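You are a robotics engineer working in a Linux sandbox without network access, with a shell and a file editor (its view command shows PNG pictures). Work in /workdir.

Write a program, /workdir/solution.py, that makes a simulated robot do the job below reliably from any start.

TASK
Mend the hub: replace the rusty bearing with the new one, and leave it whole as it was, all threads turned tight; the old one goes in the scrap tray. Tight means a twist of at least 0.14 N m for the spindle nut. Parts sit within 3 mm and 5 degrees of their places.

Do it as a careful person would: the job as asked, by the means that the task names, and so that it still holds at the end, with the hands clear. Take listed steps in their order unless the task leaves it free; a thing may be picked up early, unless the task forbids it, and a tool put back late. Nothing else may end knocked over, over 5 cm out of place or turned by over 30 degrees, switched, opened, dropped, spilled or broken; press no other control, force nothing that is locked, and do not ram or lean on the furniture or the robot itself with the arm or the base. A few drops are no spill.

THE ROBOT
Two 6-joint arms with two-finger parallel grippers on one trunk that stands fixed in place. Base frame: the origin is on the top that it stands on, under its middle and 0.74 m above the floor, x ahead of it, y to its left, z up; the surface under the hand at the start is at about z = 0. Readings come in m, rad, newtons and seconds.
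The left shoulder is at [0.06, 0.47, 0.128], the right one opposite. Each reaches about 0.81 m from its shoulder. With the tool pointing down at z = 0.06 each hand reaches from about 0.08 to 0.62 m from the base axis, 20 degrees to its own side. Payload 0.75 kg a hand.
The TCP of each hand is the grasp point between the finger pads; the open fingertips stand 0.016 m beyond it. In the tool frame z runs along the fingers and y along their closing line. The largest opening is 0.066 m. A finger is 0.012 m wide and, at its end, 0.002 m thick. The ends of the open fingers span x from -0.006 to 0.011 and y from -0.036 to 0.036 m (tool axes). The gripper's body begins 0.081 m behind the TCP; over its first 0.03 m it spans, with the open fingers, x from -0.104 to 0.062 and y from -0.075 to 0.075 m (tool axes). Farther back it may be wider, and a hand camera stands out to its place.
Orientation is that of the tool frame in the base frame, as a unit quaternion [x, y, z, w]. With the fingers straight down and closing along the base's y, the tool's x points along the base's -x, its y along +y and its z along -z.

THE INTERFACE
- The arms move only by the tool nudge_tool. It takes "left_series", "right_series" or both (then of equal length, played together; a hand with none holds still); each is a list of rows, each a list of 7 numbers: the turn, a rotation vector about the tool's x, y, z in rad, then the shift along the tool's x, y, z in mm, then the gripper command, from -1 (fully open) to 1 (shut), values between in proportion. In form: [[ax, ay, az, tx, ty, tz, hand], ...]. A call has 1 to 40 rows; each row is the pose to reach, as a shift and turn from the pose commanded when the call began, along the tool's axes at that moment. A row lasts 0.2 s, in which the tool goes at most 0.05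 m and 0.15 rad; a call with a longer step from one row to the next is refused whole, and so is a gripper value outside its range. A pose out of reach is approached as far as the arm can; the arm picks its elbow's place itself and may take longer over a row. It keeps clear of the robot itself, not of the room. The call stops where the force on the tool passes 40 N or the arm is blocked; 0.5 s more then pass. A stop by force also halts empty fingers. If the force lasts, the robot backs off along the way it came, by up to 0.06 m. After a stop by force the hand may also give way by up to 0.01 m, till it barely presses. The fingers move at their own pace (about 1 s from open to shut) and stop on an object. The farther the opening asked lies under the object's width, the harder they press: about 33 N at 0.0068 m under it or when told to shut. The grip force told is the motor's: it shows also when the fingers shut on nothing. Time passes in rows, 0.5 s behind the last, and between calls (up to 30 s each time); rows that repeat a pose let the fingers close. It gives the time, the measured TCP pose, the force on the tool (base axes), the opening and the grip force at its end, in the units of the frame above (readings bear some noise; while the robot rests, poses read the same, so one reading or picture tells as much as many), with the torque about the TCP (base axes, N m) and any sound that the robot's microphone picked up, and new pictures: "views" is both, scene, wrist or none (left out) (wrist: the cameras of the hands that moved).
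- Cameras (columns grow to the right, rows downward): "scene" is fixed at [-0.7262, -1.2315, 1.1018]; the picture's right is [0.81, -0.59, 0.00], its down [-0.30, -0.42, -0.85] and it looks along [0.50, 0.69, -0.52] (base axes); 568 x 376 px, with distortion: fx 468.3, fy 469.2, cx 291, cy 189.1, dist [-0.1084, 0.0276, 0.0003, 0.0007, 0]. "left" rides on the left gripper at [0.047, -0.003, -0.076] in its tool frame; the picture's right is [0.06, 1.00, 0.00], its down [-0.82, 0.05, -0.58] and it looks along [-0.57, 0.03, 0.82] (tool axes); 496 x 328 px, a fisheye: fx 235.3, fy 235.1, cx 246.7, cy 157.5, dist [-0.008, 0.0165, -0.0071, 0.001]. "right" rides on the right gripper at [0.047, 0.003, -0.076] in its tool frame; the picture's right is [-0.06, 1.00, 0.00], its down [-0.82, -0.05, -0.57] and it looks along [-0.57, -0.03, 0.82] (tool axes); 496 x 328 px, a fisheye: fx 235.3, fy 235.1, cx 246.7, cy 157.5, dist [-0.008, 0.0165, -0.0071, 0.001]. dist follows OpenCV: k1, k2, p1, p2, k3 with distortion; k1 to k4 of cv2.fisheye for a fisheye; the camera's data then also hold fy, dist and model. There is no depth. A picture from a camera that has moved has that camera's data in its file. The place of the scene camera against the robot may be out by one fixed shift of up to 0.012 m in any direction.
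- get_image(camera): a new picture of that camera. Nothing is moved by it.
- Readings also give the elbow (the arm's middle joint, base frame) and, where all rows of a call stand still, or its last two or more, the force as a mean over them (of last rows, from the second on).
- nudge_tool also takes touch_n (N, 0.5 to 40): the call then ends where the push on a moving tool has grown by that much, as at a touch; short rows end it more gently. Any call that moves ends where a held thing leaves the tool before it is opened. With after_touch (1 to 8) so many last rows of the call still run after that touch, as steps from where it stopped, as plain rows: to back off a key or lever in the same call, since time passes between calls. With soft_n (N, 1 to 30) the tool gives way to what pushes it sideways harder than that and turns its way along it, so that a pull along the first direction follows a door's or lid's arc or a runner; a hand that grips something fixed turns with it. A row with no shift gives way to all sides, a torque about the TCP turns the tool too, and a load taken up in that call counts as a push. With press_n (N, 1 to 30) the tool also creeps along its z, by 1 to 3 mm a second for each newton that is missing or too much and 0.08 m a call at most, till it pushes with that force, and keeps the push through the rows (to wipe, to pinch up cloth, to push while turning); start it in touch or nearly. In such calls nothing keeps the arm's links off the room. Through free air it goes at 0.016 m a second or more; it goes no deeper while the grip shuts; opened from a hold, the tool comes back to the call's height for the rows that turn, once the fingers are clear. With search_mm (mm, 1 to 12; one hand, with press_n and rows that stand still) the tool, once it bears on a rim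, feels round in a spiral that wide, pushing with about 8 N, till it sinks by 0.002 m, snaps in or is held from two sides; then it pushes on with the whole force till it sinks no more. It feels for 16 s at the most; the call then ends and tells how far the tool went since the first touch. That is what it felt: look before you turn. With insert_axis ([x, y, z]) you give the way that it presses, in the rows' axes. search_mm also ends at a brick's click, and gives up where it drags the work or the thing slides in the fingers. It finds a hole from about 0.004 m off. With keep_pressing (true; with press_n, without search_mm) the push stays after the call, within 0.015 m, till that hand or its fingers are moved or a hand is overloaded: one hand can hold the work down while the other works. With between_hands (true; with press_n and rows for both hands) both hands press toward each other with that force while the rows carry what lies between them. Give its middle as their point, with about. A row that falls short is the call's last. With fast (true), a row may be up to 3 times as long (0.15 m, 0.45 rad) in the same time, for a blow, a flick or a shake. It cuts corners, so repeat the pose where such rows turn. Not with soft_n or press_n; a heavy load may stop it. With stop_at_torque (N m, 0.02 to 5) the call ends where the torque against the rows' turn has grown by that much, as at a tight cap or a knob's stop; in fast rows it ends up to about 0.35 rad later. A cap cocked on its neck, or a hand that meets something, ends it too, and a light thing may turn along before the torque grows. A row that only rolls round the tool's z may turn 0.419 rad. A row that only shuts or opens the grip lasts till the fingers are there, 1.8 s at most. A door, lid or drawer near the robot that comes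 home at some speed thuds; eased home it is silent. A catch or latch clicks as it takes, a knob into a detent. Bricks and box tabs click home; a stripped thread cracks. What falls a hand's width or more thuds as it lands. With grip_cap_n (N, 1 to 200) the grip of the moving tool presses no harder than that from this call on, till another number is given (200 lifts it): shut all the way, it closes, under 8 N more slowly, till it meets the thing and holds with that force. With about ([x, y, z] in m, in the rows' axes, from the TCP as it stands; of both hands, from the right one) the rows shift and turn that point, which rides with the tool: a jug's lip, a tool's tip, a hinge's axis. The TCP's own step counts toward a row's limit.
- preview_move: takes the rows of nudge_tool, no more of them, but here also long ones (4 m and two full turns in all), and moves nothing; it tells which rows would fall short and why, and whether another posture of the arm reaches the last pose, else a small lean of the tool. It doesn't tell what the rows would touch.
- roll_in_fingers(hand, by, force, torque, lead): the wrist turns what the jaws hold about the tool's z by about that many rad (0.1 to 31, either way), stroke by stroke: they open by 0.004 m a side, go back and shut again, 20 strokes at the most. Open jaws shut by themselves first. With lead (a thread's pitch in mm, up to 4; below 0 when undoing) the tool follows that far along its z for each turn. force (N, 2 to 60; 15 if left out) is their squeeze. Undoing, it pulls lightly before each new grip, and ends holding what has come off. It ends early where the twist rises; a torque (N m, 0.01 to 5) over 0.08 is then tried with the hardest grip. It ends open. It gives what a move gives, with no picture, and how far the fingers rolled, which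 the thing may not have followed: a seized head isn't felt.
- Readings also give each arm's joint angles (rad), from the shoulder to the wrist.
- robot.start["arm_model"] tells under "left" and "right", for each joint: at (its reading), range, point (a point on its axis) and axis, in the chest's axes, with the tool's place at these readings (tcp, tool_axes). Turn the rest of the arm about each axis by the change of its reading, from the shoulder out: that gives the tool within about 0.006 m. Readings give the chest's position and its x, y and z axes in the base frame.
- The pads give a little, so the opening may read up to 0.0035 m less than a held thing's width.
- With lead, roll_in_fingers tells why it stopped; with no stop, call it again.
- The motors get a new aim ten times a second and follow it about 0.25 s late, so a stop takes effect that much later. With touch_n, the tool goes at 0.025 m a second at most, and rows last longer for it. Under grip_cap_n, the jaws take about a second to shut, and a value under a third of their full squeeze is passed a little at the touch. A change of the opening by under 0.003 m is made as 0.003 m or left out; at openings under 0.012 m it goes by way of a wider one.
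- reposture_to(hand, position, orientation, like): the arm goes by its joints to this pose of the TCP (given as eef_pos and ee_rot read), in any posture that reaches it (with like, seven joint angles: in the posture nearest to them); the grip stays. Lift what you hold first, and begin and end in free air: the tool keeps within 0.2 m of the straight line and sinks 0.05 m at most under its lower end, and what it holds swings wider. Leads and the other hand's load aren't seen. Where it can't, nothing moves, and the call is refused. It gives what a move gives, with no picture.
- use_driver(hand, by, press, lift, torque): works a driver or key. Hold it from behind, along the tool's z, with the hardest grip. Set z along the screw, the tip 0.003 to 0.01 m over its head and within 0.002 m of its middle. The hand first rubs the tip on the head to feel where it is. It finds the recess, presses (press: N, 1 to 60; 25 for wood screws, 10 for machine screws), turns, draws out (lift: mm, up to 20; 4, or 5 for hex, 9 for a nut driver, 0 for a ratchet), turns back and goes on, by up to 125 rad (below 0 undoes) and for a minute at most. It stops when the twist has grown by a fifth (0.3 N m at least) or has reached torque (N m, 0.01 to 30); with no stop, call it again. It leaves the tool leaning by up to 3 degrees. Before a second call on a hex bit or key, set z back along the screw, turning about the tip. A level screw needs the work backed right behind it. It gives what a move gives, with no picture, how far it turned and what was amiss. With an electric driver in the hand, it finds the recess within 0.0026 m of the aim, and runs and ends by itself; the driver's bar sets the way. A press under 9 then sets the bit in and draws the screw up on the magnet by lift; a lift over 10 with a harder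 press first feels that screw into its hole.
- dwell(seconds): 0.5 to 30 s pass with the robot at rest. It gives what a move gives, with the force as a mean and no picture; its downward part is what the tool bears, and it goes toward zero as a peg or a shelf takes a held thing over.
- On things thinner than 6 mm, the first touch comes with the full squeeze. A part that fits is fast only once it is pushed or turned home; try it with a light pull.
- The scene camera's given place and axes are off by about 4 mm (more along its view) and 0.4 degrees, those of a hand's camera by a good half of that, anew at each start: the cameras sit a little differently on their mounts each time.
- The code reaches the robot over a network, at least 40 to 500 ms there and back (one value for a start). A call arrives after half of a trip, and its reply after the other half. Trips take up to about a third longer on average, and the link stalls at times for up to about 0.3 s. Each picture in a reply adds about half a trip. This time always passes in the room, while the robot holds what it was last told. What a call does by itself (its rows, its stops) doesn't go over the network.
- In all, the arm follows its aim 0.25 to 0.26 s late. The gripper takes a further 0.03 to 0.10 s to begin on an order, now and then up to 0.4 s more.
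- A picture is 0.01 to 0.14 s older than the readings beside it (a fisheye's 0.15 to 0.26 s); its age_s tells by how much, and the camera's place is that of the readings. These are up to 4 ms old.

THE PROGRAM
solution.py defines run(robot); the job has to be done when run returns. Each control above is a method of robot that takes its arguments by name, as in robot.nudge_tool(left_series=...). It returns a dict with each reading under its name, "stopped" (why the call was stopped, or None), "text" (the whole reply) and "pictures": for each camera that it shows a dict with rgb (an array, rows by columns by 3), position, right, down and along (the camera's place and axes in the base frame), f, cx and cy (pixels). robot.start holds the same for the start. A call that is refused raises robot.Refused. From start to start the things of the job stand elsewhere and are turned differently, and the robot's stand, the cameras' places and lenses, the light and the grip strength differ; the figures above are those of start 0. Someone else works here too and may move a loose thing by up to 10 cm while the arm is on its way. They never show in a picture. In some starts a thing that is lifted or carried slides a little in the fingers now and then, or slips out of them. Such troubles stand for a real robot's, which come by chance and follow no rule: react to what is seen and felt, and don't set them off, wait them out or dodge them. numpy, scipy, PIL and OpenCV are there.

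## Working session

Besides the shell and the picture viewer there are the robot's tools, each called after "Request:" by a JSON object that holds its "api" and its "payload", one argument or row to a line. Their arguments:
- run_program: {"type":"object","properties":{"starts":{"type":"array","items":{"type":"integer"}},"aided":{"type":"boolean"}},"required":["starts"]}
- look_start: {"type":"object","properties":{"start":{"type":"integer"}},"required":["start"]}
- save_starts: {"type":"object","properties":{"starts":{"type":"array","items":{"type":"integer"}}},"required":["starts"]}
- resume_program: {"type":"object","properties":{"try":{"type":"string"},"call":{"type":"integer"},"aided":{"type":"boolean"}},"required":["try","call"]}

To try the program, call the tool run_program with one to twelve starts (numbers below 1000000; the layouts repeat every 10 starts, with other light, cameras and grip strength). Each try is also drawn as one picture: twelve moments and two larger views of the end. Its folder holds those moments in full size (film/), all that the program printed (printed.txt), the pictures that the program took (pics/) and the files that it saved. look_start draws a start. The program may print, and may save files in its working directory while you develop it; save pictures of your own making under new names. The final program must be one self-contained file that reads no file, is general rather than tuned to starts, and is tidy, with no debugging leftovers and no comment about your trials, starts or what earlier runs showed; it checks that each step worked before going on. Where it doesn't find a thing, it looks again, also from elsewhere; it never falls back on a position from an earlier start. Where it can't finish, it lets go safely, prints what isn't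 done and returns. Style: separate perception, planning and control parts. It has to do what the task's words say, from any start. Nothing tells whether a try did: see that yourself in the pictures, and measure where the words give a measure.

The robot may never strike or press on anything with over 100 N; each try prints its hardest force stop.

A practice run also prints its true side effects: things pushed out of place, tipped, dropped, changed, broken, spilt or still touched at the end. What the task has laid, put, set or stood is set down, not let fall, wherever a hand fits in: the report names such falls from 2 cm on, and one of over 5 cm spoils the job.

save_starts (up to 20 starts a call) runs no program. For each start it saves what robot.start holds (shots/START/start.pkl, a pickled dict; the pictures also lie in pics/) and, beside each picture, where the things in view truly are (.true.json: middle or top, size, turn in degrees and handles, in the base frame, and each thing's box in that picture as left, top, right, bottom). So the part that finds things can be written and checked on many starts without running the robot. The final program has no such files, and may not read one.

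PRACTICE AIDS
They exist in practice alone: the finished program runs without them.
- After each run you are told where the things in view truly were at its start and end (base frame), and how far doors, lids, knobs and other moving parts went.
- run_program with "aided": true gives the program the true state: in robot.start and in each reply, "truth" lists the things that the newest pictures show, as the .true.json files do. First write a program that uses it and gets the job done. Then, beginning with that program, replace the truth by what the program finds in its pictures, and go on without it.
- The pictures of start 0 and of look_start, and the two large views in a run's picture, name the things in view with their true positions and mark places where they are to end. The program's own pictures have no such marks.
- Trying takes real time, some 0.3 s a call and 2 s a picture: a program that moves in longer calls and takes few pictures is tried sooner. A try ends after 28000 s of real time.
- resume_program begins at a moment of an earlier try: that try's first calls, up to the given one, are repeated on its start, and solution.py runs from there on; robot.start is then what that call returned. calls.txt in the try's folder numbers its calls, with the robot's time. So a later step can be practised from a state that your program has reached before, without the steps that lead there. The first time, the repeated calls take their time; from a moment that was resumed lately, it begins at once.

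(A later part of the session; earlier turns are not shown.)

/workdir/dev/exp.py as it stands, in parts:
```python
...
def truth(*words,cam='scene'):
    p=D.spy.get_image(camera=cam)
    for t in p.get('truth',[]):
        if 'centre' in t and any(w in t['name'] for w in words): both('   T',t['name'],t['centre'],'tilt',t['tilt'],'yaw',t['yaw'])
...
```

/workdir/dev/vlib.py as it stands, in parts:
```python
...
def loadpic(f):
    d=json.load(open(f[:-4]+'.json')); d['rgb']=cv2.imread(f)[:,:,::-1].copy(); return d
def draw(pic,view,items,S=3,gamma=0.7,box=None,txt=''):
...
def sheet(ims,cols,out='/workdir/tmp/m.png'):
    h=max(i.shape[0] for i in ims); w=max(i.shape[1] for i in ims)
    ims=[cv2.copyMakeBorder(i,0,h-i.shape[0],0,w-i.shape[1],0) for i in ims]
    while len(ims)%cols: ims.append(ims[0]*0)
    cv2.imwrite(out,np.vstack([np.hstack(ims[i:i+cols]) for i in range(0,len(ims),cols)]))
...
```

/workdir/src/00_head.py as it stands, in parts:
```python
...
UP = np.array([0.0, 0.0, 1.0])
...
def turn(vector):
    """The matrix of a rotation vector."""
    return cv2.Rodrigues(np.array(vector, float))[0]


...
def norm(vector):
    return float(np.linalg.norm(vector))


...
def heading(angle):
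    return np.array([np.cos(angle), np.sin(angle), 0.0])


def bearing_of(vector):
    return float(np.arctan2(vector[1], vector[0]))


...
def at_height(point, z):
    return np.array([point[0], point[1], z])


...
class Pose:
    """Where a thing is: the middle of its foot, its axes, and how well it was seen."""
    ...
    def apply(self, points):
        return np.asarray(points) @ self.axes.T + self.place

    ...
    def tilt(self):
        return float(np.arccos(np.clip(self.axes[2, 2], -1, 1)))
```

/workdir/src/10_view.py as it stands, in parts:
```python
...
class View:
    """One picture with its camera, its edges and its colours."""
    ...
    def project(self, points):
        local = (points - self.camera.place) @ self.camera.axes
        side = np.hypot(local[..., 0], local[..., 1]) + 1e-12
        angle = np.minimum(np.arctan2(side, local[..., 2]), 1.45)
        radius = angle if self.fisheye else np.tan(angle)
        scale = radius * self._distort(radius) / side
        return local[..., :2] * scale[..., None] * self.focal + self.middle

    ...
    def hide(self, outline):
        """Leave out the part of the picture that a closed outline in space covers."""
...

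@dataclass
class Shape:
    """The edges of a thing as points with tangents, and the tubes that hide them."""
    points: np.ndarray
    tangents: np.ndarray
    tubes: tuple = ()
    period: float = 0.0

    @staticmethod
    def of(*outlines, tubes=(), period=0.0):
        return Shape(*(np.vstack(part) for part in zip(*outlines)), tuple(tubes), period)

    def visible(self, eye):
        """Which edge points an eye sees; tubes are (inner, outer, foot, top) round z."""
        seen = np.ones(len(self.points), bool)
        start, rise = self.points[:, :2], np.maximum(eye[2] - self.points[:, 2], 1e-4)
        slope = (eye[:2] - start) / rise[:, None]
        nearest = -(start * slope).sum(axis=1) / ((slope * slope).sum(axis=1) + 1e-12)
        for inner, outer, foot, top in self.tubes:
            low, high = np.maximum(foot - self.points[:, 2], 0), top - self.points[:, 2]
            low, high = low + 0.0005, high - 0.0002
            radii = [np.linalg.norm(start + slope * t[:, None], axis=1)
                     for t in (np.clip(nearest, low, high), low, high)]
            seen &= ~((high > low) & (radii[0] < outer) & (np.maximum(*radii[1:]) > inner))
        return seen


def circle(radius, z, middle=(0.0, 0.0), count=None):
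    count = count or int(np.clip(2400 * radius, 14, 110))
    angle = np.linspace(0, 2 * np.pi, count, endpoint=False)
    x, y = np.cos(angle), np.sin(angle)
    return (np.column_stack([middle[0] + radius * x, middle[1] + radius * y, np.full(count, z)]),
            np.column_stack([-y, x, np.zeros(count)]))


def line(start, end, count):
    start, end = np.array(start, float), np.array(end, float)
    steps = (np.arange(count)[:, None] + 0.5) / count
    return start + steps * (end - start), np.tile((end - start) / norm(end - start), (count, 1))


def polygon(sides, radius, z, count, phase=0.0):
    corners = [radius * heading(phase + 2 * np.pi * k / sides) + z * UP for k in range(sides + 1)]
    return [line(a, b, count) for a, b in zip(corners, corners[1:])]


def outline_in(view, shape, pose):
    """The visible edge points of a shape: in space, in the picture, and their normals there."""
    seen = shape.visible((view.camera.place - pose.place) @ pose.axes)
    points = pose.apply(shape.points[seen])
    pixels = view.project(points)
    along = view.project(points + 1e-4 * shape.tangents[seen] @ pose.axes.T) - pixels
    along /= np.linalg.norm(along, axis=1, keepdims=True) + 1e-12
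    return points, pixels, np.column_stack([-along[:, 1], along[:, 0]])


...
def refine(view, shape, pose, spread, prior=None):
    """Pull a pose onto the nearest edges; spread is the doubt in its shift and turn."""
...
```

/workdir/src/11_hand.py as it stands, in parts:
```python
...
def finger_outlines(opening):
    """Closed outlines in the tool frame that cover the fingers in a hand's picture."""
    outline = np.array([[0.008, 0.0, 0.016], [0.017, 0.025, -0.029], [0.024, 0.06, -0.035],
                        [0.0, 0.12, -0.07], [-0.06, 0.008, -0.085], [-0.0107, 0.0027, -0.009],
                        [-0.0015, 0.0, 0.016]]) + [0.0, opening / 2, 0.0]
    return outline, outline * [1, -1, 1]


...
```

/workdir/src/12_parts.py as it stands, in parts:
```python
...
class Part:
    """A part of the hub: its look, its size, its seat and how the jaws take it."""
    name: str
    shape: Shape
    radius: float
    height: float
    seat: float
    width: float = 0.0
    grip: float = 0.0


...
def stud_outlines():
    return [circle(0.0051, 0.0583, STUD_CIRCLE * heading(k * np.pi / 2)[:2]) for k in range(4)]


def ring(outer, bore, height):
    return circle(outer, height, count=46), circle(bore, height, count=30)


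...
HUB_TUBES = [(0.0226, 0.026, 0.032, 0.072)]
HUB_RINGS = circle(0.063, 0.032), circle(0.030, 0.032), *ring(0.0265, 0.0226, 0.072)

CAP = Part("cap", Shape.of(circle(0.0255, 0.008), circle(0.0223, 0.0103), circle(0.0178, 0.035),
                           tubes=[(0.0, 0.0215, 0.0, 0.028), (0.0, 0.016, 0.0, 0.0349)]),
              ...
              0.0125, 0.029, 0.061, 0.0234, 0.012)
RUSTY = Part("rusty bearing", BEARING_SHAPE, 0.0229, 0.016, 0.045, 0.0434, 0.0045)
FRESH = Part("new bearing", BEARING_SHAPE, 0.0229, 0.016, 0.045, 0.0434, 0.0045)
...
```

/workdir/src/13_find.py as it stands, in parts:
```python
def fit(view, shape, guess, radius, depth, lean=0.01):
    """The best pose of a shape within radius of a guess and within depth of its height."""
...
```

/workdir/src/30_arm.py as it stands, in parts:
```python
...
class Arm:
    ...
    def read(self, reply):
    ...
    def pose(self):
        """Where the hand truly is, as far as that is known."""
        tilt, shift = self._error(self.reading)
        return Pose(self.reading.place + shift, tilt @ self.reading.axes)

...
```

```bash
cd /workdir; for f in runs/038_start*/printed.txt runs/039_start*/trace.txt; do n=$(grep -c "left the tool" $f); s=$(grep -c "> seek" $f); echo -n "$f:$n/$s "; done; echo; grep -B7 -A1 "left the tool" runs/039_start14/trace.txt | cut -c1-230; grep -B5 "left the tool" runs/039_start10/trace.txt | cut -c1-230;  grep -B5 "left the tool" runs/039_start19/trace.txt | cut -c1-230; grep -B7 "left the tool" runs/038_start2/printed.txt | cut -c1-230; ls runs/039_start14; tail -3 runs/039_start14/calls.txt | cut -c1-300
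```

```text
runs/038_start0/printed.txt:0/1 runs/038_start1/printed.txt:0/0 runs/038_start2/printed.txt:1/0 runs/038_start3/printed.txt:0/0 runs/038_start4/printed.txt:0/0 runs/038_start5/printed.txt:0/0 runs/038_start6/printed.txt:0/0 runs/038_start7/printed.txt:0/0 runs/038_start8/printed.txt:0/0 runs/038_start9/printed.txt:0/0 runs/039_start10/trace.txt:1/0 runs/039_start11/trace.txt:0/0 runs/039_start12/trace.txt:0/0 runs/039_start13/trace.txt:0/0 runs/039_start14/trace.txt:2/0 runs/039_start15/trace.txt:0/0 runs/039_start16/trace.txt:0/0 runs/039_start17/trace.txt:0/0 runs/039_start19/trace.txt:1/0 runs/039_start20/trace.txt:0/0 runs/039_start21/trace.txt:0/1 runs/039_start22/trace.txt:0/0 
 507    ~ fit pic 507 P([-30.6 189.7   0.9] tilt 0.1 yaw 13 s0.68) spindle nut d[1.4 3.7 0.9] t0 y74.0
 508    . settle n1  l [-28.3 189.5  43. ] off[-0.1  0.5  0.1] F[ 0. -3.  6.] Tz-0.11 w0.0655
 509    ~ fit pic 509 P([-30.3 189.8   0.3] tilt 0.1 yaw 13 s0.63) spindle nut d[1.7 3.8 0.3] t0 y74.0
 514    . settle n5  l [-28.4 189.9  21.4] off[-0.4  0.6 -0.2] F[-1. -2.  6.] Tz-0.01 w0.0554
 515    . jaws n1  l [-28.3 190.2  20.9] off[-0.3  0.9 -0.7] F[-2. -5. 14.] Tz-0.06 w0.0277
 516   > run_nut_on
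 516    > bring_over left 0.13 0.1893
 517     !! stopped in row 6 (left hand): the held thing left the tool; the commanded pose is now the measured one heard: thud stopped in row 6 (left hand): the held thing left the tool; the commanded pose is now the measured one
=== TROUBLE 11 517 the left arm was stopped on its way: stopped in row 6 (left hand): the held thing left the tool; the commanded pose is now the measured one
 218     . settle n1  r [175.   11.2  91.9] off[0.6 0.1 0.4] F[0. 2. 5.] Tz0.08 w0.0238
 219     . jaws n1  l [106.8  93.4  91.1] off[0.  0.3 0. ] F[ 1. -0.  8.] Tz-0.15 w0.0110
 220     . jaws n1  r [174.2  10.9  90.6] off[-0.2 -0.2 -0.9] F[ 0. -0.  6.] Tz0.09 w0.0110
 220    < grip_hub {left:[-0.5, -0.5, 0.2] right:[0.2, 0.2, 0.9]}
 221    . carry n1  l [107.6  95.3  92.3] off[ 0.8  1.9 -8.8] F[  3.  -6. -16.] Tz0.01 w0.0110 r [171.6   9.2  91.6] off[-2.6 -1.7 -9. ] F[ -0.   7. -13.] Tz-0.03 w0.0110
 222    !! stopped in row 6 (left hand): the held thing left the tool; the commanded pose is now the measured one stopped in row 6 (left hand): the held thing left the tool; the commanded pose is now the measured one
 216     . jaws n1  r [103.    7.6  89.2] off[ 2.3  0.2 -0.9] F[2. 4. 8.] Tz0.14 w0.0110
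 216    < grip_hub {left:[-0.5, -0.8, 0.2] right:[-2.3, -0.2, 0.9]}
 217    . carry n1  l [173.   89.9  92.8] off[-2.7  1.3 -8.3] F[  1.  -7. -15.] Tz0.20 w0.0110 r [103.3   5.7  92.3] off[ 0.3 -1.9 -6.9] F[  2.   4. -14.] Tz-0.14 w0.0110
 218    . carry n1  l [173.9  91.  111.1] off[ -4.7   3.5 -13.3] F[ -1.  -2. -18.] Tz0.11 w0.0110 r [103.1   7.1 110.1] off[  0.6  -2.2 -11. ] F[  1.   1. -13.] Tz-0.17 w0.0110
 219    . carry n1  l [177.3  88.8 140. ] off[ -3.4   3.3 -14.4] F[ -2.   2. -16.] Tz-0.02 w0.0110 r [103.3   7.1 137.9] off[  1.2  -2.3 -12.3] F[  2.  -2. -14.] Tz-0.31 w0.0110
 220    !! stopped in row 6 (right hand): the held thing left the tool; the commanded pose is now the measured one stopped in row 6 (right hand): the held thing left the tool; the commanded pose is now the measured one
 289    . settle n1  r [155.1  48.8 159.6] off[-0.7  0.2 -0.4] F[ 3. 18.  1.] Tz0.01 w0.0660
 290    ~ fit_fixture pic 290 P([156.1  46.1  -0.2] tilt 0.3 yaw 86 s0.60) 
 290   > pull_off right rusty bearing
 295    . settle n5  r [155.8  48.6  81.8] off[ 0.  -0.1 -1.2] F[-0.  2.  6.] Tz-0.02 w0.0660
 296    . settle n1  r [156.5  48.6  66.1] off[ 0.7 -0.1  0.6] F[0. 3. 4.] Tz0.00 w0.0660
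 297    . jaws n1  r [156.   48.6  65.9] off[ 0.2 -0.1  0.4] F[ 1.  9. 11.] Tz-0.03 w0.0424
 297    > draw_up right
 298     !! stopped in row 4 (right hand): the held thing left the tool; the commanded pose is now the measured one stopped in row 4 (right hand): the held thing left the tool; the commanded pose is now the measured one
calls.txt
film
film.png
fits.pkl
pics
printed.txt
solution.py
state_00.pkl
state_01.pkl
state_02.pkl
state_03.pkl
state_04.pkl
state_05.pkl
state_06.pkl
state_07.pkl
state_08.pkl
state_09.pkl
state_10.pkl
state_11.pkl
trace.txt
515 992.6 s nudge_tool
516 994.1 s nudge_tool
517 996.3 s nudge_tool
```

```bash
cd /workdir && cat dev/vlib.py; cat dev/mont.py | head -30; ls runs | tail -22; ls runs/045_start*/ runs/045_start*/pics; nproc
```

```text
import sys,json,glob,pickle,os
for f in sorted(glob.glob('/workdir/src/[012]*.py')): exec(open(f).read())
np.set_printoptions(precision=4, suppress=True, linewidth=200)
def loadpic(f):
    d=json.load(open(f[:-4]+'.json')); d['rgb']=cv2.imread(f)[:,:,::-1].copy(); return d
def draw(pic,view,items,S=3,gamma=0.7,box=None,txt=''):
    im=(255*(pic['rgb'][:,:,::-1]/255.)**gamma).astype(np.uint8).copy()
    im[view.usable<0.5]=im[view.usable<0.5]*0.7+np.array([50,0,0])
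    im=cv2.resize(im,None,fx=S,fy=S,interpolation=cv2.INTER_CUBIC); allp=[]
    for shape,pose in items:
        _,px,n=outline_in(view,shape,pose); off,w=nearest_edges(view,px,n,2.); allp.append(px)
        for u,o,ww in zip(px,off,w):
            if np.abs(u).max()<3000: cv2.circle(im,tuple(int(round((v+.5)*S-.5)) for v in u),1,(0,255,0) if ww>0.3 and abs(o)<0.9 else (0,0,255),-1 if S>2 else 0)
    if box is not None:
        c=(np.vstack(allp).min(0)+np.vstack(allp).max(0))/2; h,w_=pic['rgb'].shape[:2]
        x=int(np.clip(c[0]-box/2,0,w_-box)); y=int(np.clip(c[1]-box/2,0,h-box)); im=im[int(y*S):int(y*S)+int(box*S),int(x*S):int(x*S)+int(box*S)].copy()
    cv2.putText(im,txt,(3,14),0,0.45,(0,255,255),1)
    return im
def sheet(ims,cols,out='/workdir/tmp/m.png'):
    h=max(i.shape[0] for i in ims); w=max(i.shape[1] for i in ims)
    ims=[cv2.copyMakeBorder(i,0,h-i.shape[0],0,w-i.shape[1],0) for i in ims]
    while len(ims)%cols: ims.append(ims[0]*0)
    cv2.imwrite(out,np.vstack([np.hstack(ims[i:i+cols]) for i in range(0,len(ims),cols)]))
def shapefit(make,theta,obs,spread,iters=6,fixed=(),sig=0.003):
    """obs: list of [view,pose]; fits shared shape parameters and the poses."""
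    from scipy.optimize import least_squares
    names=[k for k in theta if k not in fixed]; th0=dict(theta); priors=[p for v,p in obs]
    for it in range(iters):
        sh=make(**theta); data=[]
        for v,p in obs:
            seen=sh.visible((v.camera.place-p.place)@p.axes); _,px,n=outline_in(v,sh,p); off,w=nearest_edges(v,px,n,3. if it<2 else 2. if it<4 else 1.5)
            data.append((seen,px+off[:,None]*n,n,np.sqrt(w)))
        def res(x):
            s=make(**{**theta,**{k:theta[k]+x[i]*1e-3 for i,k in enumerate(names)}}); out=[[(theta[k]+x[i]*1e-3-th0[k])/sig for i,k in enumerate(names)]]
            for j,((v,p),(seen,tg,n,w)) in enumerate(zip(obs,data)):
                d=x[len(names)+6*j:][:6]*[1e-3,1e-3,1e-3,1e-2,1e-2,1e-2]; q=Pose(p.place+d[:3],turn(d[3:])@p.axes)
                out+=[w*((v.project(q.apply(s.points[seen]))-tg)*n).sum(1), np.r_[q.place-priors[j].place,turn_vector(q.axes@priors[j].axes.T)]/spread*0.5]
            return np.concatenate(out)
        x=least_squares(res,np.zeros(len(names)+6*len(obs)),loss='soft_l1',f_scale=0.5,max_nfev=8,diff_step=None).x
        theta={**theta,**{k:theta[k]+x[i]*1e-3 for i,k in enumerate(names)}}
        for j,o in enumerate(obs):
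            d=x[len(names)+6*j:][:6]*[1e-3,1e-3,1e-3,1e-2,1e-2,1e-2]; o[1]=Pose(o[1].place+d[:3],turn(d[3:])@o[1].axes)
    print({k:round(v,4) for k,v in theta.items()})
    return theta
_M={}
def toolpose(r,side): return Pose(np.array(r[side+'_eef_pos']),Rotation.from_quat(r[side+'_ee_rot']).as_matrix())
def mount0(side,start=0):
    if (side,start) not in _M:
        S=pickle.load(open(f'/workdir/shots/{start}/start.pkl','rb')); t=toolpose(S,side); c=View(S['pictures'][side]).camera
        nom=Pose(t.axes.T@(c.place-t.place),t.axes.T@c.axes); _M[side,start]=(nom,calibrate_mount(S['pictures'][side],nom,0.066))
    return _M[side,start]
def oldlog(run):
    """views of the first dev harness (start 0)"""
    out=[]
    for tag,r in pickle.load(open(f'/workdir/runs/{run}/log.pkl','rb')):
        for side,pic in r['pictures'].items():
            if side=='scene' : continue
            nom,m=mount0(side); c=View(pic).camera; Rt=c.axes@nom.axes.T; t=Pose(c.place-Rt@nom.place,Rt)
            v=View(pic,Pose(t.apply(m.place),t.axes@m.axes)); w=r.get(side+'_gripper_width',0.066)
            for o in finger_outlines(w): v.hide(t.apply(o))
            v.tool=t; v.pic=pic; v.side=side; v.truth={x['name']:x for x in r.get('truth') or [] if 'centre' in x}; out.append(v)
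            if len(r['pictures'])>1: break
    return out
def survey_views(run):
    out=[]
    for o in pickle.load(open(f'/workdir/runs/{run}/views.pkl','rb')):
        t=Pose(**o['pose']); v=View(o['pic'],t.carry(Pose(**o['mount'])))
        for ol in finger_outlines(o['w']): v.hide(t.apply(ol))
        v.tool=t; v.pic=o['pic']; v.side=o['side']; v.tag=o['tag']; v.truth={x['name']:x for x in o['truth'] or [] if 'centre' in x}; out.append(v)
    return out
import sys, cv2, numpy as np, os
def mont(files, out, cols=3, scale=1., rot=False, crop=None):
    ims=[]
    for f in files:
        im=cv2.imread(f) if isinstance(f,str) else f
        if crop: im=im[crop[1]:crop[3],crop[0]:crop[2]]
        if rot: im=im[::-1,::-1]
        im=cv2.resize(im,None,fx=scale,fy=scale,interpolation=cv2.INTER_CUBIC)
        if isinstance(f,str): cv2.putText(im,os.path.basename(f)[:-4],(3,14),0,0.5,(0,255,255),1)
        ims.append(im)
    h=max(i.shape[0] for i in ims); w=max(i.shape[1] for i in ims)
    ims=[cv2.copyMakeBorder(i,0,h-i.shape[0],0,w-i.shape[1],0) for i in ims]
    while len(ims)%cols: ims.append(ims[0]*0)
    cv2.imwrite(out,np.vstack([np.hstack(ims[i:i+cols]) for i in range(0,len(ims),cols)]))
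if __name__=='__main__':
    import argparse
    a=argparse.ArgumentParser(); a.add_argument('files',nargs='+'); a.add_argument('-o',default='/workdir/tmp/m.png'); a.add_argument('-c',type=int,default=3); a.add_argument('-s',type=float,default=1); a.add_argument('-r',action='store_true'); a.add_argument('--crop',type=int,nargs=4)
    a=a.parse_args(); mont(a.files,a.o,a.c,a.s,a.r,a.crop)
039_start11
039_start12
039_start13
039_start14
039_start15
039_start16
039_start17
039_start19
039_start20
039_start21
039_start22
040_start10
041_start19
042_start10
043_start19
044_start20
045_start19
046_start21
047_start20
048_start11
049_start22
050_start20
runs/045_start19/:
calls.txt
film
film.png
pics
printed.txt
solution.py
trace.txt

runs/045_start19/pics:
261_right.json
261_right.png
268_right.json
268_right.png
273_right.json
273_right.png
281_right.json
281_right.png
286_right.json
286_right.png
289_right.json
289_right.png
2
```

```bash
cd /workdir && cat > tmp/v1.py <<'E'
import sys; sys.path.insert(0,'dev')
exec(open('dev/vlib.py').read())
for run in ('047_start20','049_start22'):
    V=pickle.load(open(f'runs/{run}/views.pkl','rb'))
    print(run,len(V))
    for i,o in enumerate(V):
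        t={x['name']:x for x in o['truth'] if 'centre' in x} if isinstance(o['truth'],list) else o['truth']
        print(i,o['tag'],np.round(o['camera']['place'],3),[(n[-10:],x['centre'],x['tilt'],x['yaw']) for n,x in t.items() if x['tilt']>8])
E
python3 tmp/v1.py | cut -c1-220; python3 dev/mont.py runs/045_start19/pics/28[169]_right.png -c 3 -s 1
```

```text
047_start20 12
0 survey [0.141 0.132 0.403] [('ing spacer', [0.226, 0.247, 0.013], 90, -140.0), ('pindle nut', [0.144, 0.244, 0.014], 90, -103.0)]
1 survey [0.203 0.324 0.409] [('ing spacer', [0.226, 0.247, 0.013], 90, -140.0), ('pindle nut', [0.144, 0.244, 0.014], 90, -103.0)]
2 survey [ 0.144 -0.081  0.407] [('ing spacer', [0.226, 0.247, 0.013], 90, -140.0), ('pindle nut', [0.144, 0.244, 0.014], 90, -103.0)]
3 survey [ 0.199 -0.325  0.412] [('ing spacer', [0.226, 0.247, 0.013], 90, -140.0), ('pindle nut', [0.144, 0.244, 0.014], 90, -103.0)]
4 spacer [0.199 0.28  0.259] [('ing spacer', [0.226, 0.247, 0.013], 90, -140.0), ('pindle nut', [0.144, 0.244, 0.014], 90, -103.0)]
5 spacer [0.202 0.28  0.2  ] [('ing spacer', [0.226, 0.247, 0.013], 90, -140.0), ('pindle nut', [0.144, 0.244, 0.014], 90, -103.0)]
6 cap [0.224 0.2   0.261] [('ing spacer', [0.226, 0.247, 0.013], 90, -140.0), ('pindle nut', [0.144, 0.244, 0.014], 90, -103.0)]
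7 cap [0.224 0.202 0.199] [('ing spacer', [0.226, 0.247, 0.013], 90, -140.0), ('pindle nut', [0.144, 0.244, 0.014], 90, -103.0)]
8 nut [0.127 0.283 0.26 ] [('ing spacer', [0.226, 0.247, 0.013], 90, -140.0), ('pindle nut', [0.144, 0.244, 0.014], 90, -103.0)]
9 nut [0.127 0.285 0.2  ] [('ing spacer', [0.226, 0.247, 0.013], 90, -140.0), ('pindle nut', [0.144, 0.244, 0.014], 90, -103.0)]
10 new bearing [ 0.117 -0.278  0.264] [('ing spacer', [0.226, 0.247, 0.013], 90, -140.0), ('pindle nut', [0.144, 0.244, 0.014], 90, -103.0)]
11 new bearing [ 0.116 -0.278  0.205] [('ing spacer', [0.226, 0.247, 0.013], 90, -140.0), ('pindle nut', [0.144, 0.244, 0.014], 90, -103.0)]
049_start22 8
0 survey [0.156 0.127 0.403] [('ing spacer', [0.309, 0.209, 0.013], 90, -138.0), ('pindle nut', [0.056, 0.169, 0.014], 90, 172.0), ('grease cap', [0.313, 0.107, 0.024], 99, 165.0)]
1 survey [0.197 0.328 0.408] [('ing spacer', [0.309, 0.209, 0.013], 90, -138.0), ('pindle nut', [0.056, 0.169, 0.014], 90, 172.0), ('grease cap', [0.313, 0.107, 0.024], 99, 165.0)]
2 survey [ 0.16  -0.081  0.402] [('ing spacer', [0.309, 0.209, 0.013], 90, -138.0), ('pindle nut', [0.056, 0.169, 0.014], 90, 172.0), ('grease cap', [0.313, 0.107, 0.024], 99, 165.0)]
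3 survey [ 0.202 -0.322  0.404] [('ing spacer', [0.309, 0.209, 0.013], 90, -138.0), ('pindle nut', [0.056, 0.169, 0.014], 90, 172.0), ('grease cap', [0.313, 0.107, 0.024], 99, 165.0)]
4 nut [0.057 0.212 0.258] [('ing spacer', [0.309, 0.209, 0.013], 90, -138.0), ('pindle nut', [0.056, 0.169, 0.014], 90, 172.0), ('grease cap', [0.313, 0.107, 0.024], 99, 165.0)]
5 nut [0.058 0.213 0.202] [('ing spacer', [0.309, 0.209, 0.013], 90, -138.0), ('pindle nut', [0.056, 0.169, 0.014], 90, 172.0), ('grease cap', [0.313, 0.107, 0.024], 99, 165.0)]
6 new bearing [0.151 0.265 0.26 ] [('ing spacer', [0.309, 0.209, 0.013], 90, -138.0), ('pindle nut', [0.056, 0.169, 0.014], 90, 172.0), ('grease cap', [0.313, 0.107, 0.024], 99, 165.0)]
7 new bearing [0.15  0.267 0.2  ] [('ing spacer', [0.309, 0.209, 0.013], 90, -138.0), ('pindle nut', [0.056, 0.169, 0.014], 90, 172.0), ('grease cap', [0.313, 0.107, 0.024], 99, 165.0)]
```

View /workdir/tmp/m.png

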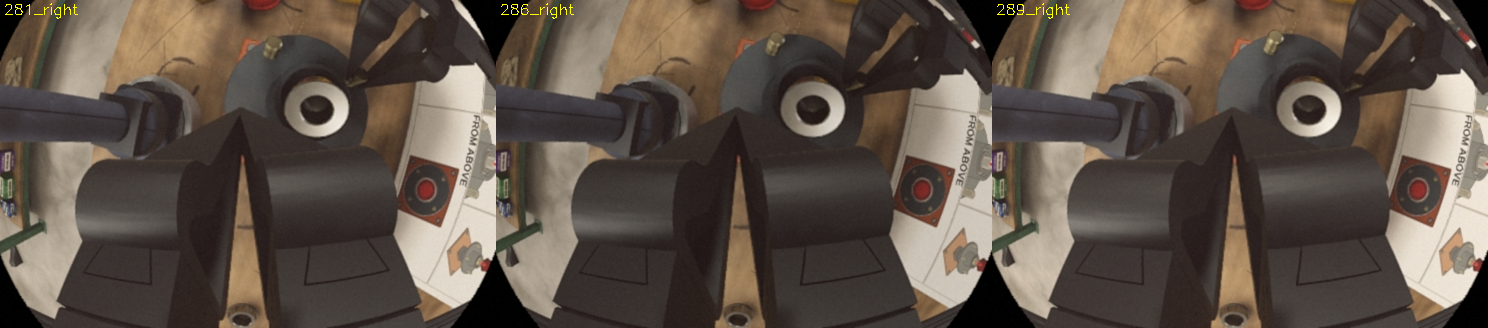

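```bash
cd /workdir && cp -r src tmp/src_038 && python3 - <<'E'
import re
f='src/10_view.py'; s=open(f).read()
a=s.index('@dataclass\nclass Shape:'); b=s.index('def circle(')
s=s[:a]+'''@dataclass
class Shape:
    """The edges of a thing as points with tangents, its round walls, and the tubes that hide them.

    Round its z, a wall is (radius, z) at both ends, and a tube (inner, outer, foot, top).
    """
    points: np.ndarray
    tangents: np.ndarray
    tubes: tuple = ()
    walls: tuple = ()
    period: float = 0.0

    @staticmethod
    def of(*outlines, tubes=(), walls=(), period=0.0):
        return Shape(*(np.vstack(part) for part in zip(*outlines)), tuple(tubes), tuple(walls), period)

    def seen_from(self, eye):
        """The edge points that an eye sees, and their tangents."""
        outlines = [(self.points, self.tangents)] + [edge for wall in self.walls for edge in silhouette(wall, eye)]
        points, tangents = (np.vstack(part) for part in zip(*outlines))
        rays = (eye - points) / np.linalg.norm(eye - points, axis=1, keepdims=True)
        rise = np.where(np.abs(rays[:, 2]) < 1e-6, 1e-6, rays[:, 2])
        nearest = -(points * rays)[:, :2].sum(axis=1) / ((rays * rays)[:, :2].sum(axis=1) + 1e-12)
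        seen = np.ones(len(points), bool)
        for inner, outer, foot, top in self.tubes:
            low, high = np.sort([(foot + 0.0002 - points[:, 2]) / rise, (top - 0.0002 - points[:, 2]) / rise], axis=0)
            low = np.maximum(low, 0.0006)
            radii = [np.linalg.norm((points + rays * t[:, None])[:, :2], axis=1)
                     for t in (np.clip(nearest, low, high), low, high)]
            seen &= ~((high > low) & (radii[0] < outer) & (np.maximum(*radii[1:]) > inner))
        return points[seen], tangents[seen]


'''+s[b:]
s=s.replace('''def outline_in(view, shape, pose):
    """The visible edge points of a shape: in space, in the picture, and their normals there."""
    seen = shape.visible((view.camera.place - pose.place) @ pose.axes)
    points = pose.apply(shape.points[seen])
    pixels = view.project(points)
    along = view.project(points + 1e-4 * shape.tangents[seen] @ pose.axes.T) - pixels
''','''def silhouette(wall, eye):
    """The two lines along which an eye sees a round wall end."""
    (wide, foot), (narrow, top) = wall
    radius, distance = wide + (narrow - wide) * (eye[2] - foot) / (top - foot), norm(eye[:2])
    if abs(radius) >= distance:
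        return []
    sides = [heading(bearing_of(eye) + way * np.arccos(radius / distance)) for way in (-1, 1)]
    count = int(np.ceil(500 * (top - foot) * distance / norm(eye)))
    return [line(wide * side + foot * UP, narrow * side + top * UP, count) for side in sides]


def outline_in(view, shape, pose):
    """The visible edge points of a shape: in space, in the picture, and their normals there."""
    points, tangents = shape.seen_from((view.camera.place - pose.place) @ pose.axes)
    points = pose.apply(points)
    pixels = view.project(points)
    along = view.project(points + 1e-4 * tangents @ pose.axes.T) - pixels
''')
open(f,'w').write(s)
E
cat > tmp/v2.py <<'E'
exec(open('dev/vlib.py').read())
def views(run):
    out=[]
    for o in pickle.load(open(f'runs/{run}/views.pkl','rb')):
        v=View(o['pic'],Pose(**o['camera'])); h=Pose(**o['hand'])
        for ol in finger_outlines(o['opening']): v.hide(h.apply(ol))
        v.pic=o['pic']; v.tag=o['tag']; v.hand=h; v.truth={x['name']:x for x in o['truth'] if 'centre' in x} if isinstance(o['truth'],list) else o['truth']; out.append(v)
    return out
if __name__=='__main__':
    A=views('047_start20'); B=views('049_start22')
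    ims=[]
    for v,n in ((A[5],'bearing spacer'),(A[9],'spindle nut'),(B[5],'spindle nut'),(B[0],'red grease cap'),(B[1],'red grease cap'),(B[2],'red grease cap'),(A[7],'red grease cap'),(A[11],'new bearing')):
        c=v.project(np.array(v.truth[n]['centre'])); x,y=np.clip(c-40,0,[416,248]).astype(int)
        im=(255*(v.pic['rgb'][y:y+80,x:x+80,::-1]/255.)**.7).astype(np.uint8); ims.append(cv2.resize(im,None,fx=4,fy=4,interpolation=cv2.INTER_CUBIC))
    sheet(ims,4)
E
python3 tmp/v2.py
```

```text
(no output)
```

View /workdir/tmp/m.png

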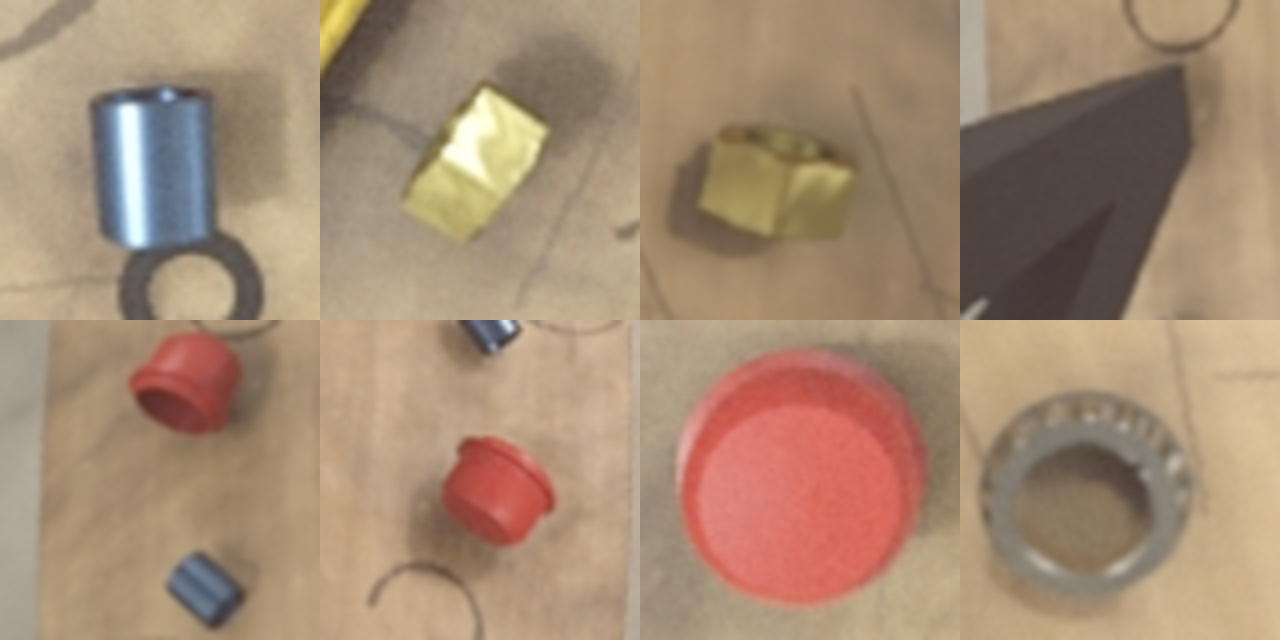

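```bash
cd /workdir && python3 - <<'E'
f='src/12_parts.py'; s=open(f).read()
s=s.replace('''    """A part of the hub: its look, its size, its seat and how the jaws take it."""
    name: str
    shape: Shape
    radius: float
    height: float
    seat: float
    width: float = 0.0
    grip: float = 0.0
''','''    """A part of the hub: its look and size, the height of its seat, how wide it is in the jaws,
    how far above its foot the fingertips end, and the tilts at which it can lie on the bench."""
    name: str
    shape: Shape
    radius: float
    height: float
    seat: float
    width: float
    grip: float
    rests: tuple = (0.0,)

    def middle(self, pose):
        return pose.along(self.height / 2)

    def extent(self, tilt):
        """How far it reaches above and below its middle at a tilt."""
        return (self.height * abs(np.cos(tilt)) + self.width * np.sin(tilt)) / 2

    def poses(self, place, tilt):
        """The ways it may lie on a place at a tilt."""
        headings = np.arange(0, 2 * np.pi, 0.22 / max(np.sin(tilt), 0.01))
        turns = [turn(yaw * UP) @ turn([0.0, tilt, 0.0]) for yaw in headings]
        return [Pose(place + self.extent(tilt) * UP - self.height / 2 * axes[:, 2], axes) for axes in turns]
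''')
a=s.index('CAP = Part('); b=s.index('RUSTY = Part(')
s=s[:a]+'''CAP_SHAPE = Shape.of(circle(0.0255, 0.008), circle(0.0223, 0.0103), circle(0.0178, 0.035), circle(0.0222, 0.0),
                     tubes=[(0.0, 0.0215, 0.005, 0.028), (0.0, 0.016, 0.005, 0.0349), (0.0, 0.0252, 0.005, 0.008)],
                     walls=[((0.0223, 0.0103), (0.0212, 0.03))])
NUT_CORNERS = [line(corner, corner + 0.015 * UP, 4) for corner in 0.016 * np.array(
    [heading(k * np.pi / 3) for k in range(6)])]
NUT_SHAPE = Shape.of(*polygon(6, 0.0162, 0.0165, 7), *polygon(6, 0.0156, 0.0, 5), *NUT_CORNERS,
                     circle(0.0096, 0.016, count=28), tubes=[(0.0096, 0.0138, 0.0, 0.0165)], period=np.pi / 3)
SPACER_SHAPE = Shape.of(*ring(0.0125, 0.0099, 0.029), circle(0.0124, 0.0, count=36),
                        tubes=[(0.0099, 0.0122, 0.0, 0.029)], walls=[((0.0125, 0.0), (0.0125, 0.029))])
HUB_SHAPE = Shape.of(*HUB_RINGS, *stud_outlines(), tubes=HUB_TUBES, period=np.pi / 2)

CAP = Part("cap", CAP_SHAPE, 0.0255, 0.035, 0.107, 0.0435, 0.011, (0.0, 1.73, np.pi))
NUT = Part("nut", NUT_SHAPE, 0.0162, 0.016, 0.110, 0.0276, 0.0055, (0.0, np.pi / 2))
WASHER = Part("washer", Shape.of(*ring(0.0165, 0.0092, 0.003)), 0.0165, 0.003, 0.106, 0.0305, 0.0)
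OUTER = Part("outer bearing", Shape.of(*ring(0.0191, 0.0105, 0.016)), 0.0191, 0.016, 0.090, 0.0365, 0.007)
HUB = Part("hub", HUB_SHAPE, 0.063, 0.072, 0.040, 0.011, 0.046)
SPACER = Part("spacer", SPACER_SHAPE, 0.0125, 0.029, 0.061, 0.0234, 0.012, (0.0, np.pi / 2))
'''+s[b:]
open(f,'w').write(s)
E
cat > tmp/v3.py <<'E'
exec(open('dev/vlib.py').read())
import collections
old={}
for f in sorted(glob.glob('tmp/src_038/[01]*.py')): exec(open(f).read(),old)
parts={len(old[n].shape.points):globals()[n] for n in('CAP','NUT','SPACER','WASHER','FRESH')}
parts={(len(old[n].shape.points),round(float(old[n].shape.points[:,2].max()),4)):globals()[n] for n in('CAP','NUT','SPACER','WASHER','FRESH')}
R=collections.defaultdict(list)
for run in sorted(glob.glob('runs/039_start*')):
    for e in pickle.load(open(run+'/fits.pkl','rb')):
        if e['name']!='fit': continue
        sh=e['args'][0]; part=parts.get((len(sh['points']),round(float(sh['points'][:,2].max()),4)))
        if part is None or len(sh['tubes'])>len(old[[k for k in('CAP','NUT','SPACER','WASHER','FRESH') if globals()[k] is part][0]].shape.tubes): continue
        fs=glob.glob(f"{run}/pics/{e['pic']:03d}_*.png")
        pic=loadpic(fs[0]); v=View(pic,Pose(**e['camera'])); v.usable=np.unpackbits(e['usable'])[:v.usable.size].reshape(v.usable.shape).astype(np.float32)
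        g=Pose(**e['args'][1]); o=Pose(**e['pose'])
        p=fit(v,replace(part.shape,period=sh['period']),g,*e['args'][2:])
        R[part.name,'held' if e['args'][2]==0.004 else 'table'].append([o.score,p.score,*(1000*(p.place-o.place))])
for k,r in sorted(R.items()):
    r=np.array(r); print(k,len(r),'old',r[:,0].min().round(2),r[:,0].mean().round(2),'new',r[:,1].min().round(2),r[:,1].mean().round(2),'rms',np.sqrt((r[:,2:]**2).mean(0)).round(2),'max',np.abs(r[:,2:]).max(0).round(2))
E
time python3 tmp/v3.py
```

```text
Traceback (most recent call last):
  File "/workdir/tmp/v3.py", line 14, in <module>
    pic=loadpic(fs[0]); v=View(pic,Pose(**e['camera'])); v.usable=np.unpackbits(e['usable'])[:v.usable.size].reshape(v.usable.shape).astype(np.float32)
                ~~^^^
IndexError: list index out of range

real	0m0.632s
user	0m0.695s
sys	0m0.098s
```

```bash
cd /workdir && ls runs/039_start10/pics | head -30 | tr '\n' ' '; ls runs/039_start20/pics | wc -l; python3 -c "
import pickle
print([(e['pic'],e['name']) for e in pickle.load(open('runs/039_start10/fits.pkl','rb'))])"; du -sh runs | tail -1
```

```text
000_left.json 000_left.png 000_right.json 000_right.png 000_scene.json 000_scene.png 005_left.json 005_left.png 012_left.json 012_left.png 015_left.json 015_left.png 020_right.json 020_right.png 023_right.json 023_right.png 027_left.json 027_left.png 029_left.json 029_left.png 032_right.json 032_right.png 034_right.json 034_right.png 042_left.json 042_left.png 045_left.json 045_left.png 059_left.json 059_left.png 106
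[(4, 'find_capped_hub'), (9, 'fit_hub'), (11, 'fit_hub'), (15, 'fit_hub'), (17, 'fit_hub'), (26, 'find_loose'), (26, 'find_loose'), (26, 'find_loose'), (26, 'find_loose'), (32, 'fit_hub'), (34, 'fit_hub'), (45, 'fit'), (63, 'fit'), (146, 'fit'), (179, 'fit'), (203, 'find_loose'), (203, 'find_loose'), (203, 'find_loose'), (203, 'find_loose'), (207, 'fit_hub'), (211, 'fit_hub'), (213, 'fit_hub'), (215, 'fit_hub')]
882M	runs
```

```bash
cd /workdir && cat >> dev/vlib.py <<'E'
def logged(run):
    """fits.pkl entries with their views (picture files are numbered call + pictures so far)"""
    files=sorted((f for f in glob.glob(run+'/pics/*.png') if not os.path.basename(f).startswith('000')),key=lambda f:int(os.path.basename(f).split('_')[0]))
    nums=[int(os.path.basename(f).split('_')[0]) for f in files]
    calls=[int(l.split()[0]) for l in open(run+'/calls.txt') if 'get_image' in l][-len(files):]
    at=dict(zip(calls,files))
    for e in pickle.load(open(run+'/fits.pkl','rb')):
        if e['pic'] not in at: continue
        pic=loadpic(at[e['pic']]); v=View(pic,Pose(**e['camera'])); v.usable=np.unpackbits(e['usable'])[:v.usable.size].reshape(v.usable.shape).astype(np.float32); v.pic=pic
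        yield e,v
E
python3 - <<'E'
s=open('/workdir/tmp/v3.py').read()
s=s.replace("for e in pickle.load(open(run+'/fits.pkl','rb')):","for e,v in logged(run):")
s='\n'.join(l for l in s.split('\n') if not l.strip().startswith(('fs=','pic=')))
open('/workdir/tmp/v3.py','w').write(s)
E
time python3 tmp/v3.py
```

```text
('cap', 'held') 17 old 0.54 0.63 new 0.54 0.62 rms [0.02 0.01 0.01] max [0.07 0.02 0.03]
('cap', 'table') 10 old 0.6 0.65 new 0.6 0.65 rms [0.01 0.01 0.04] max [0.02 0.02 0.08]
('new bearing', 'held') 19 old 0.38 0.58 new 0.38 0.58 rms [0. 0. 0.] max [0. 0. 0.]
('new bearing', 'table') 27 old 0.12 0.59 new 0.12 0.59 rms [0. 0. 0.] max [0. 0. 0.]
('nut', 'held') 17 old 0.38 0.46 new 0.35 0.42 rms [0.08 0.11 0.18] max [0.23 0.35 0.65]
('nut', 'table') 12 old 0.57 0.63 new 0.52 0.56 rms [0.18 0.15 0.58] max [0.45 0.33 1.36]
('spacer', 'held') 19 old 0.53 0.58 new 0.51 0.57 rms [0.02 0.04 0.06] max [0.05 0.11 0.18]
('spacer', 'table') 18 old 0.57 0.74 new 0.57 0.73 rms [0.03 0.03 0.07] max [0.07 0.07 0.16]
('washer', 'held') 19 old 0.35 0.49 new 0.35 0.49 rms [0. 0. 0.] max [0. 0. 0.]
('washer', 'table') 14 old 0.81 0.87 new 0.81 0.87 rms [0. 0. 0.] max [0. 0. 0.]
real	0m42.471s
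user	0m40.404s
sys	0m3.133s
```

```bash
cd /workdir && cat > tmp/v4.py <<'E'
exec(open('tmp/v2.py').read().split("if __name__")[0])
import time
A=views('047_start20'); B=views('049_start22'); ims=[]
for v,n,part in ((A[5],'bearing spacer',SPACER),(A[9],'spindle nut',NUT),(B[5],'spindle nut',NUT),(B[1],'red grease cap',CAP),(B[2],'red grease cap',CAP)):
    c=at_height(np.array(v.truth[n]['centre']),0); t=time.time(); out=[]
    for tilt in part.rests:
        out.append(max((fit(v,replace(part.shape,period=part.shape.period*(tilt==0)),g,0.012,0.012,0.03) for g in part.poses(c,tilt)),key=lambda p:p.score))
    p=max(out,key=lambda p:p.score); print(n,[round(p.score,2) for p in out],part.middle(p)-v.truth[n]['centre'],np.degrees(p.tilt),np.degrees(bearing_of(p.axes[:,2])),v.truth[n]['yaw'],time.time()-t)
    ims.append(draw(v.pic,v,[(part.shape,p)],4,box=80))
k=0
for e,v in logged('runs/039_start20'):
    if e['name']=='fit' and len(e['args'][0]['points'])==100:
        p=fit(v,replace(NUT.shape,period=e['args'][0]['period']),Pose(**e['args'][1]),*e['args'][2:]); k+=1
        if k in(2,3,4,5): ims.append(draw(v.pic,v,[(NUT.shape,p)],2.66,box=120,txt='%.2f'%p.score))
sheet(ims,5)
E
python3 tmp/v4.py
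```

```text
bearing spacer [0.21, 0.54] [-0.0009 -0.0018 -0.0048] 89.90828438977428 -44.873213694732506 -140.0 1.4261901378631592
spindle nut [0.21, 0.34] [-0.0012  0.0003  0.001 ] 90.01851764573034 163.8659846242454 -103.0 1.3592348098754883
spindle nut [0.28, 0.47] [-0.0048 -0.0035  0.    ] 89.98856647569185 75.63044181114837 172.0 1.289222002029419
red grease cap [0.36, 0.35, 0.4] [-0.0108 -0.0075 -0.0056] 179.91808315352134 -93.77971885449792 165.0 0.9590072631835938
red grease cap [0.32, 0.47, 0.4] [ 0.0059 -0.0146  0.0001] 99.29453249484283 -117.43759317883037 165.0 0.9421348571777344
```

View /workdir/tmp/m.png

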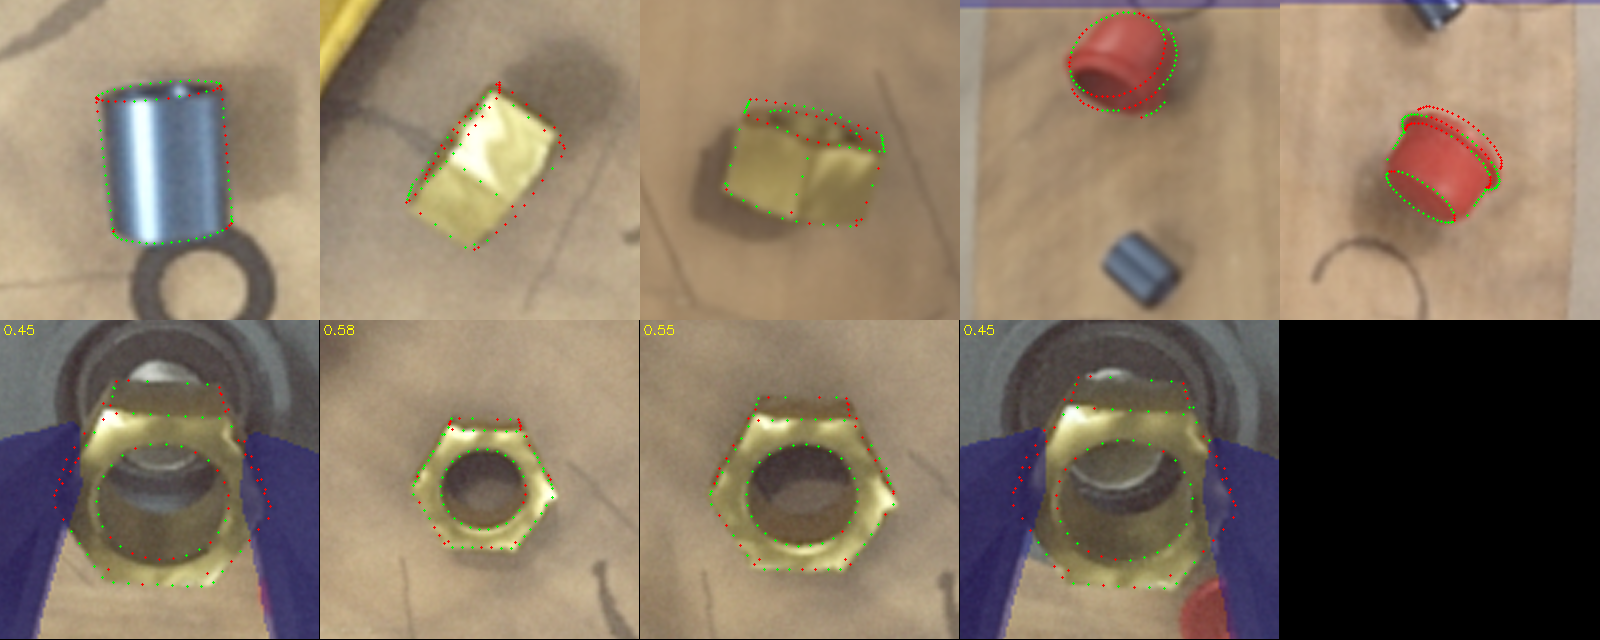

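```bash
cd /workdir && cat > tmp/v5.py <<'E'
exec(open('tmp/v2.py').read().split("if __name__")[0])
A=views('047_start20'); B=views('049_start22'); obs=[]
for v in (A[8],A[9],B[4],B[5]):
    c=at_height(np.array(v.truth['spindle nut']['centre']),0)
    obs.append([v,max((fit(v,replace(NUT.shape,period=0),g,0.012,0.012,0.03) for g in NUT.poses(c,np.pi/2)),key=lambda p:p.score)])
for run in ('20','11','12','17','22'):
    k=0
    for e,v in logged('runs/039_start'+run):
        if e['name']=='fit' and len(e['args'][0]['points'])==100:
            k+=1
            if k in(1,4,5): obs.append([v,Pose(**e['pose'])])
def make(r1,z1,r0,z0,rb,zb,rc,n=3):
    corners=[line(rc*heading(k*np.pi/3)+0.003*UP,rc*heading(k*np.pi/3)+0.013*UP,n) for k in range(6)]
    return Shape.of(*polygon(6,r1,z1,7),*polygon(6,r0,z0,5),*corners,circle(rb,zb,count=28),tubes=[(rb,0.0133,0.0,0.016)],period=np.pi/3)
th=dict(r1=.0162,z1=.016,r0=.0156,z0=0.,rb=.0096,zb=.016,rc=.016)
sp=np.r_[[.004]*3,.02,.02,.1]
def sc(th):
    s=make(**th); return np.array([refine(v,s,p,sp).score for v,p in obs])
best=sc(th); print(best.round(2))
for step in (.0005,.0005,.00025):
    for k in ('r1','r0','rb','rc','z1','z0'):
        for d in (step,-step):
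            t={**th,k:th[k]+d}; s=sc(t)
            if s.mean()>best.mean(): th,best=t,s; break
    for o in obs: o[1]=refine(o[0],make(**th),o[1],sp)
    best=sc(th); print({k:round(v,5) for k,v in th.items()},best.mean().round(3))
print(best.round(2))
sheet([draw(v.pic,v,[(make(**th),p)],2.66,box=120) for v,p in obs[1:9]],4)
E
time python3 tmp/v5.py
```

```text
[0.51 0.39 0.45 0.47 0.55 0.55 0.43 0.65 0.57 0.48 0.61 0.52 0.46 0.58 0.55 0.42 0.6  0.52 0.44]
{'r1': 0.0162, 'z1': 0.016, 'r0': 0.0156, 'z0': 0.0005, 'rb': 0.0096, 'zb': 0.016, 'rc': 0.016} 0.525
{'r1': 0.0162, 'z1': 0.016, 'r0': 0.0156, 'z0': 0.001, 'rb': 0.0096, 'zb': 0.016, 'rc': 0.016} 0.53
{'r1': 0.0162, 'z1': 0.01625, 'r0': 0.01585, 'z0': 0.00125, 'rb': 0.0096, 'zb': 0.016, 'rc': 0.01625} 0.542
[0.6  0.5  0.5  0.5  0.55 0.58 0.45 0.68 0.58 0.51 0.63 0.51 0.48 0.57 0.59 0.44 0.62 0.55 0.45]
real	0m23.247s
user	0m20.979s
sys	0m0.568s
```

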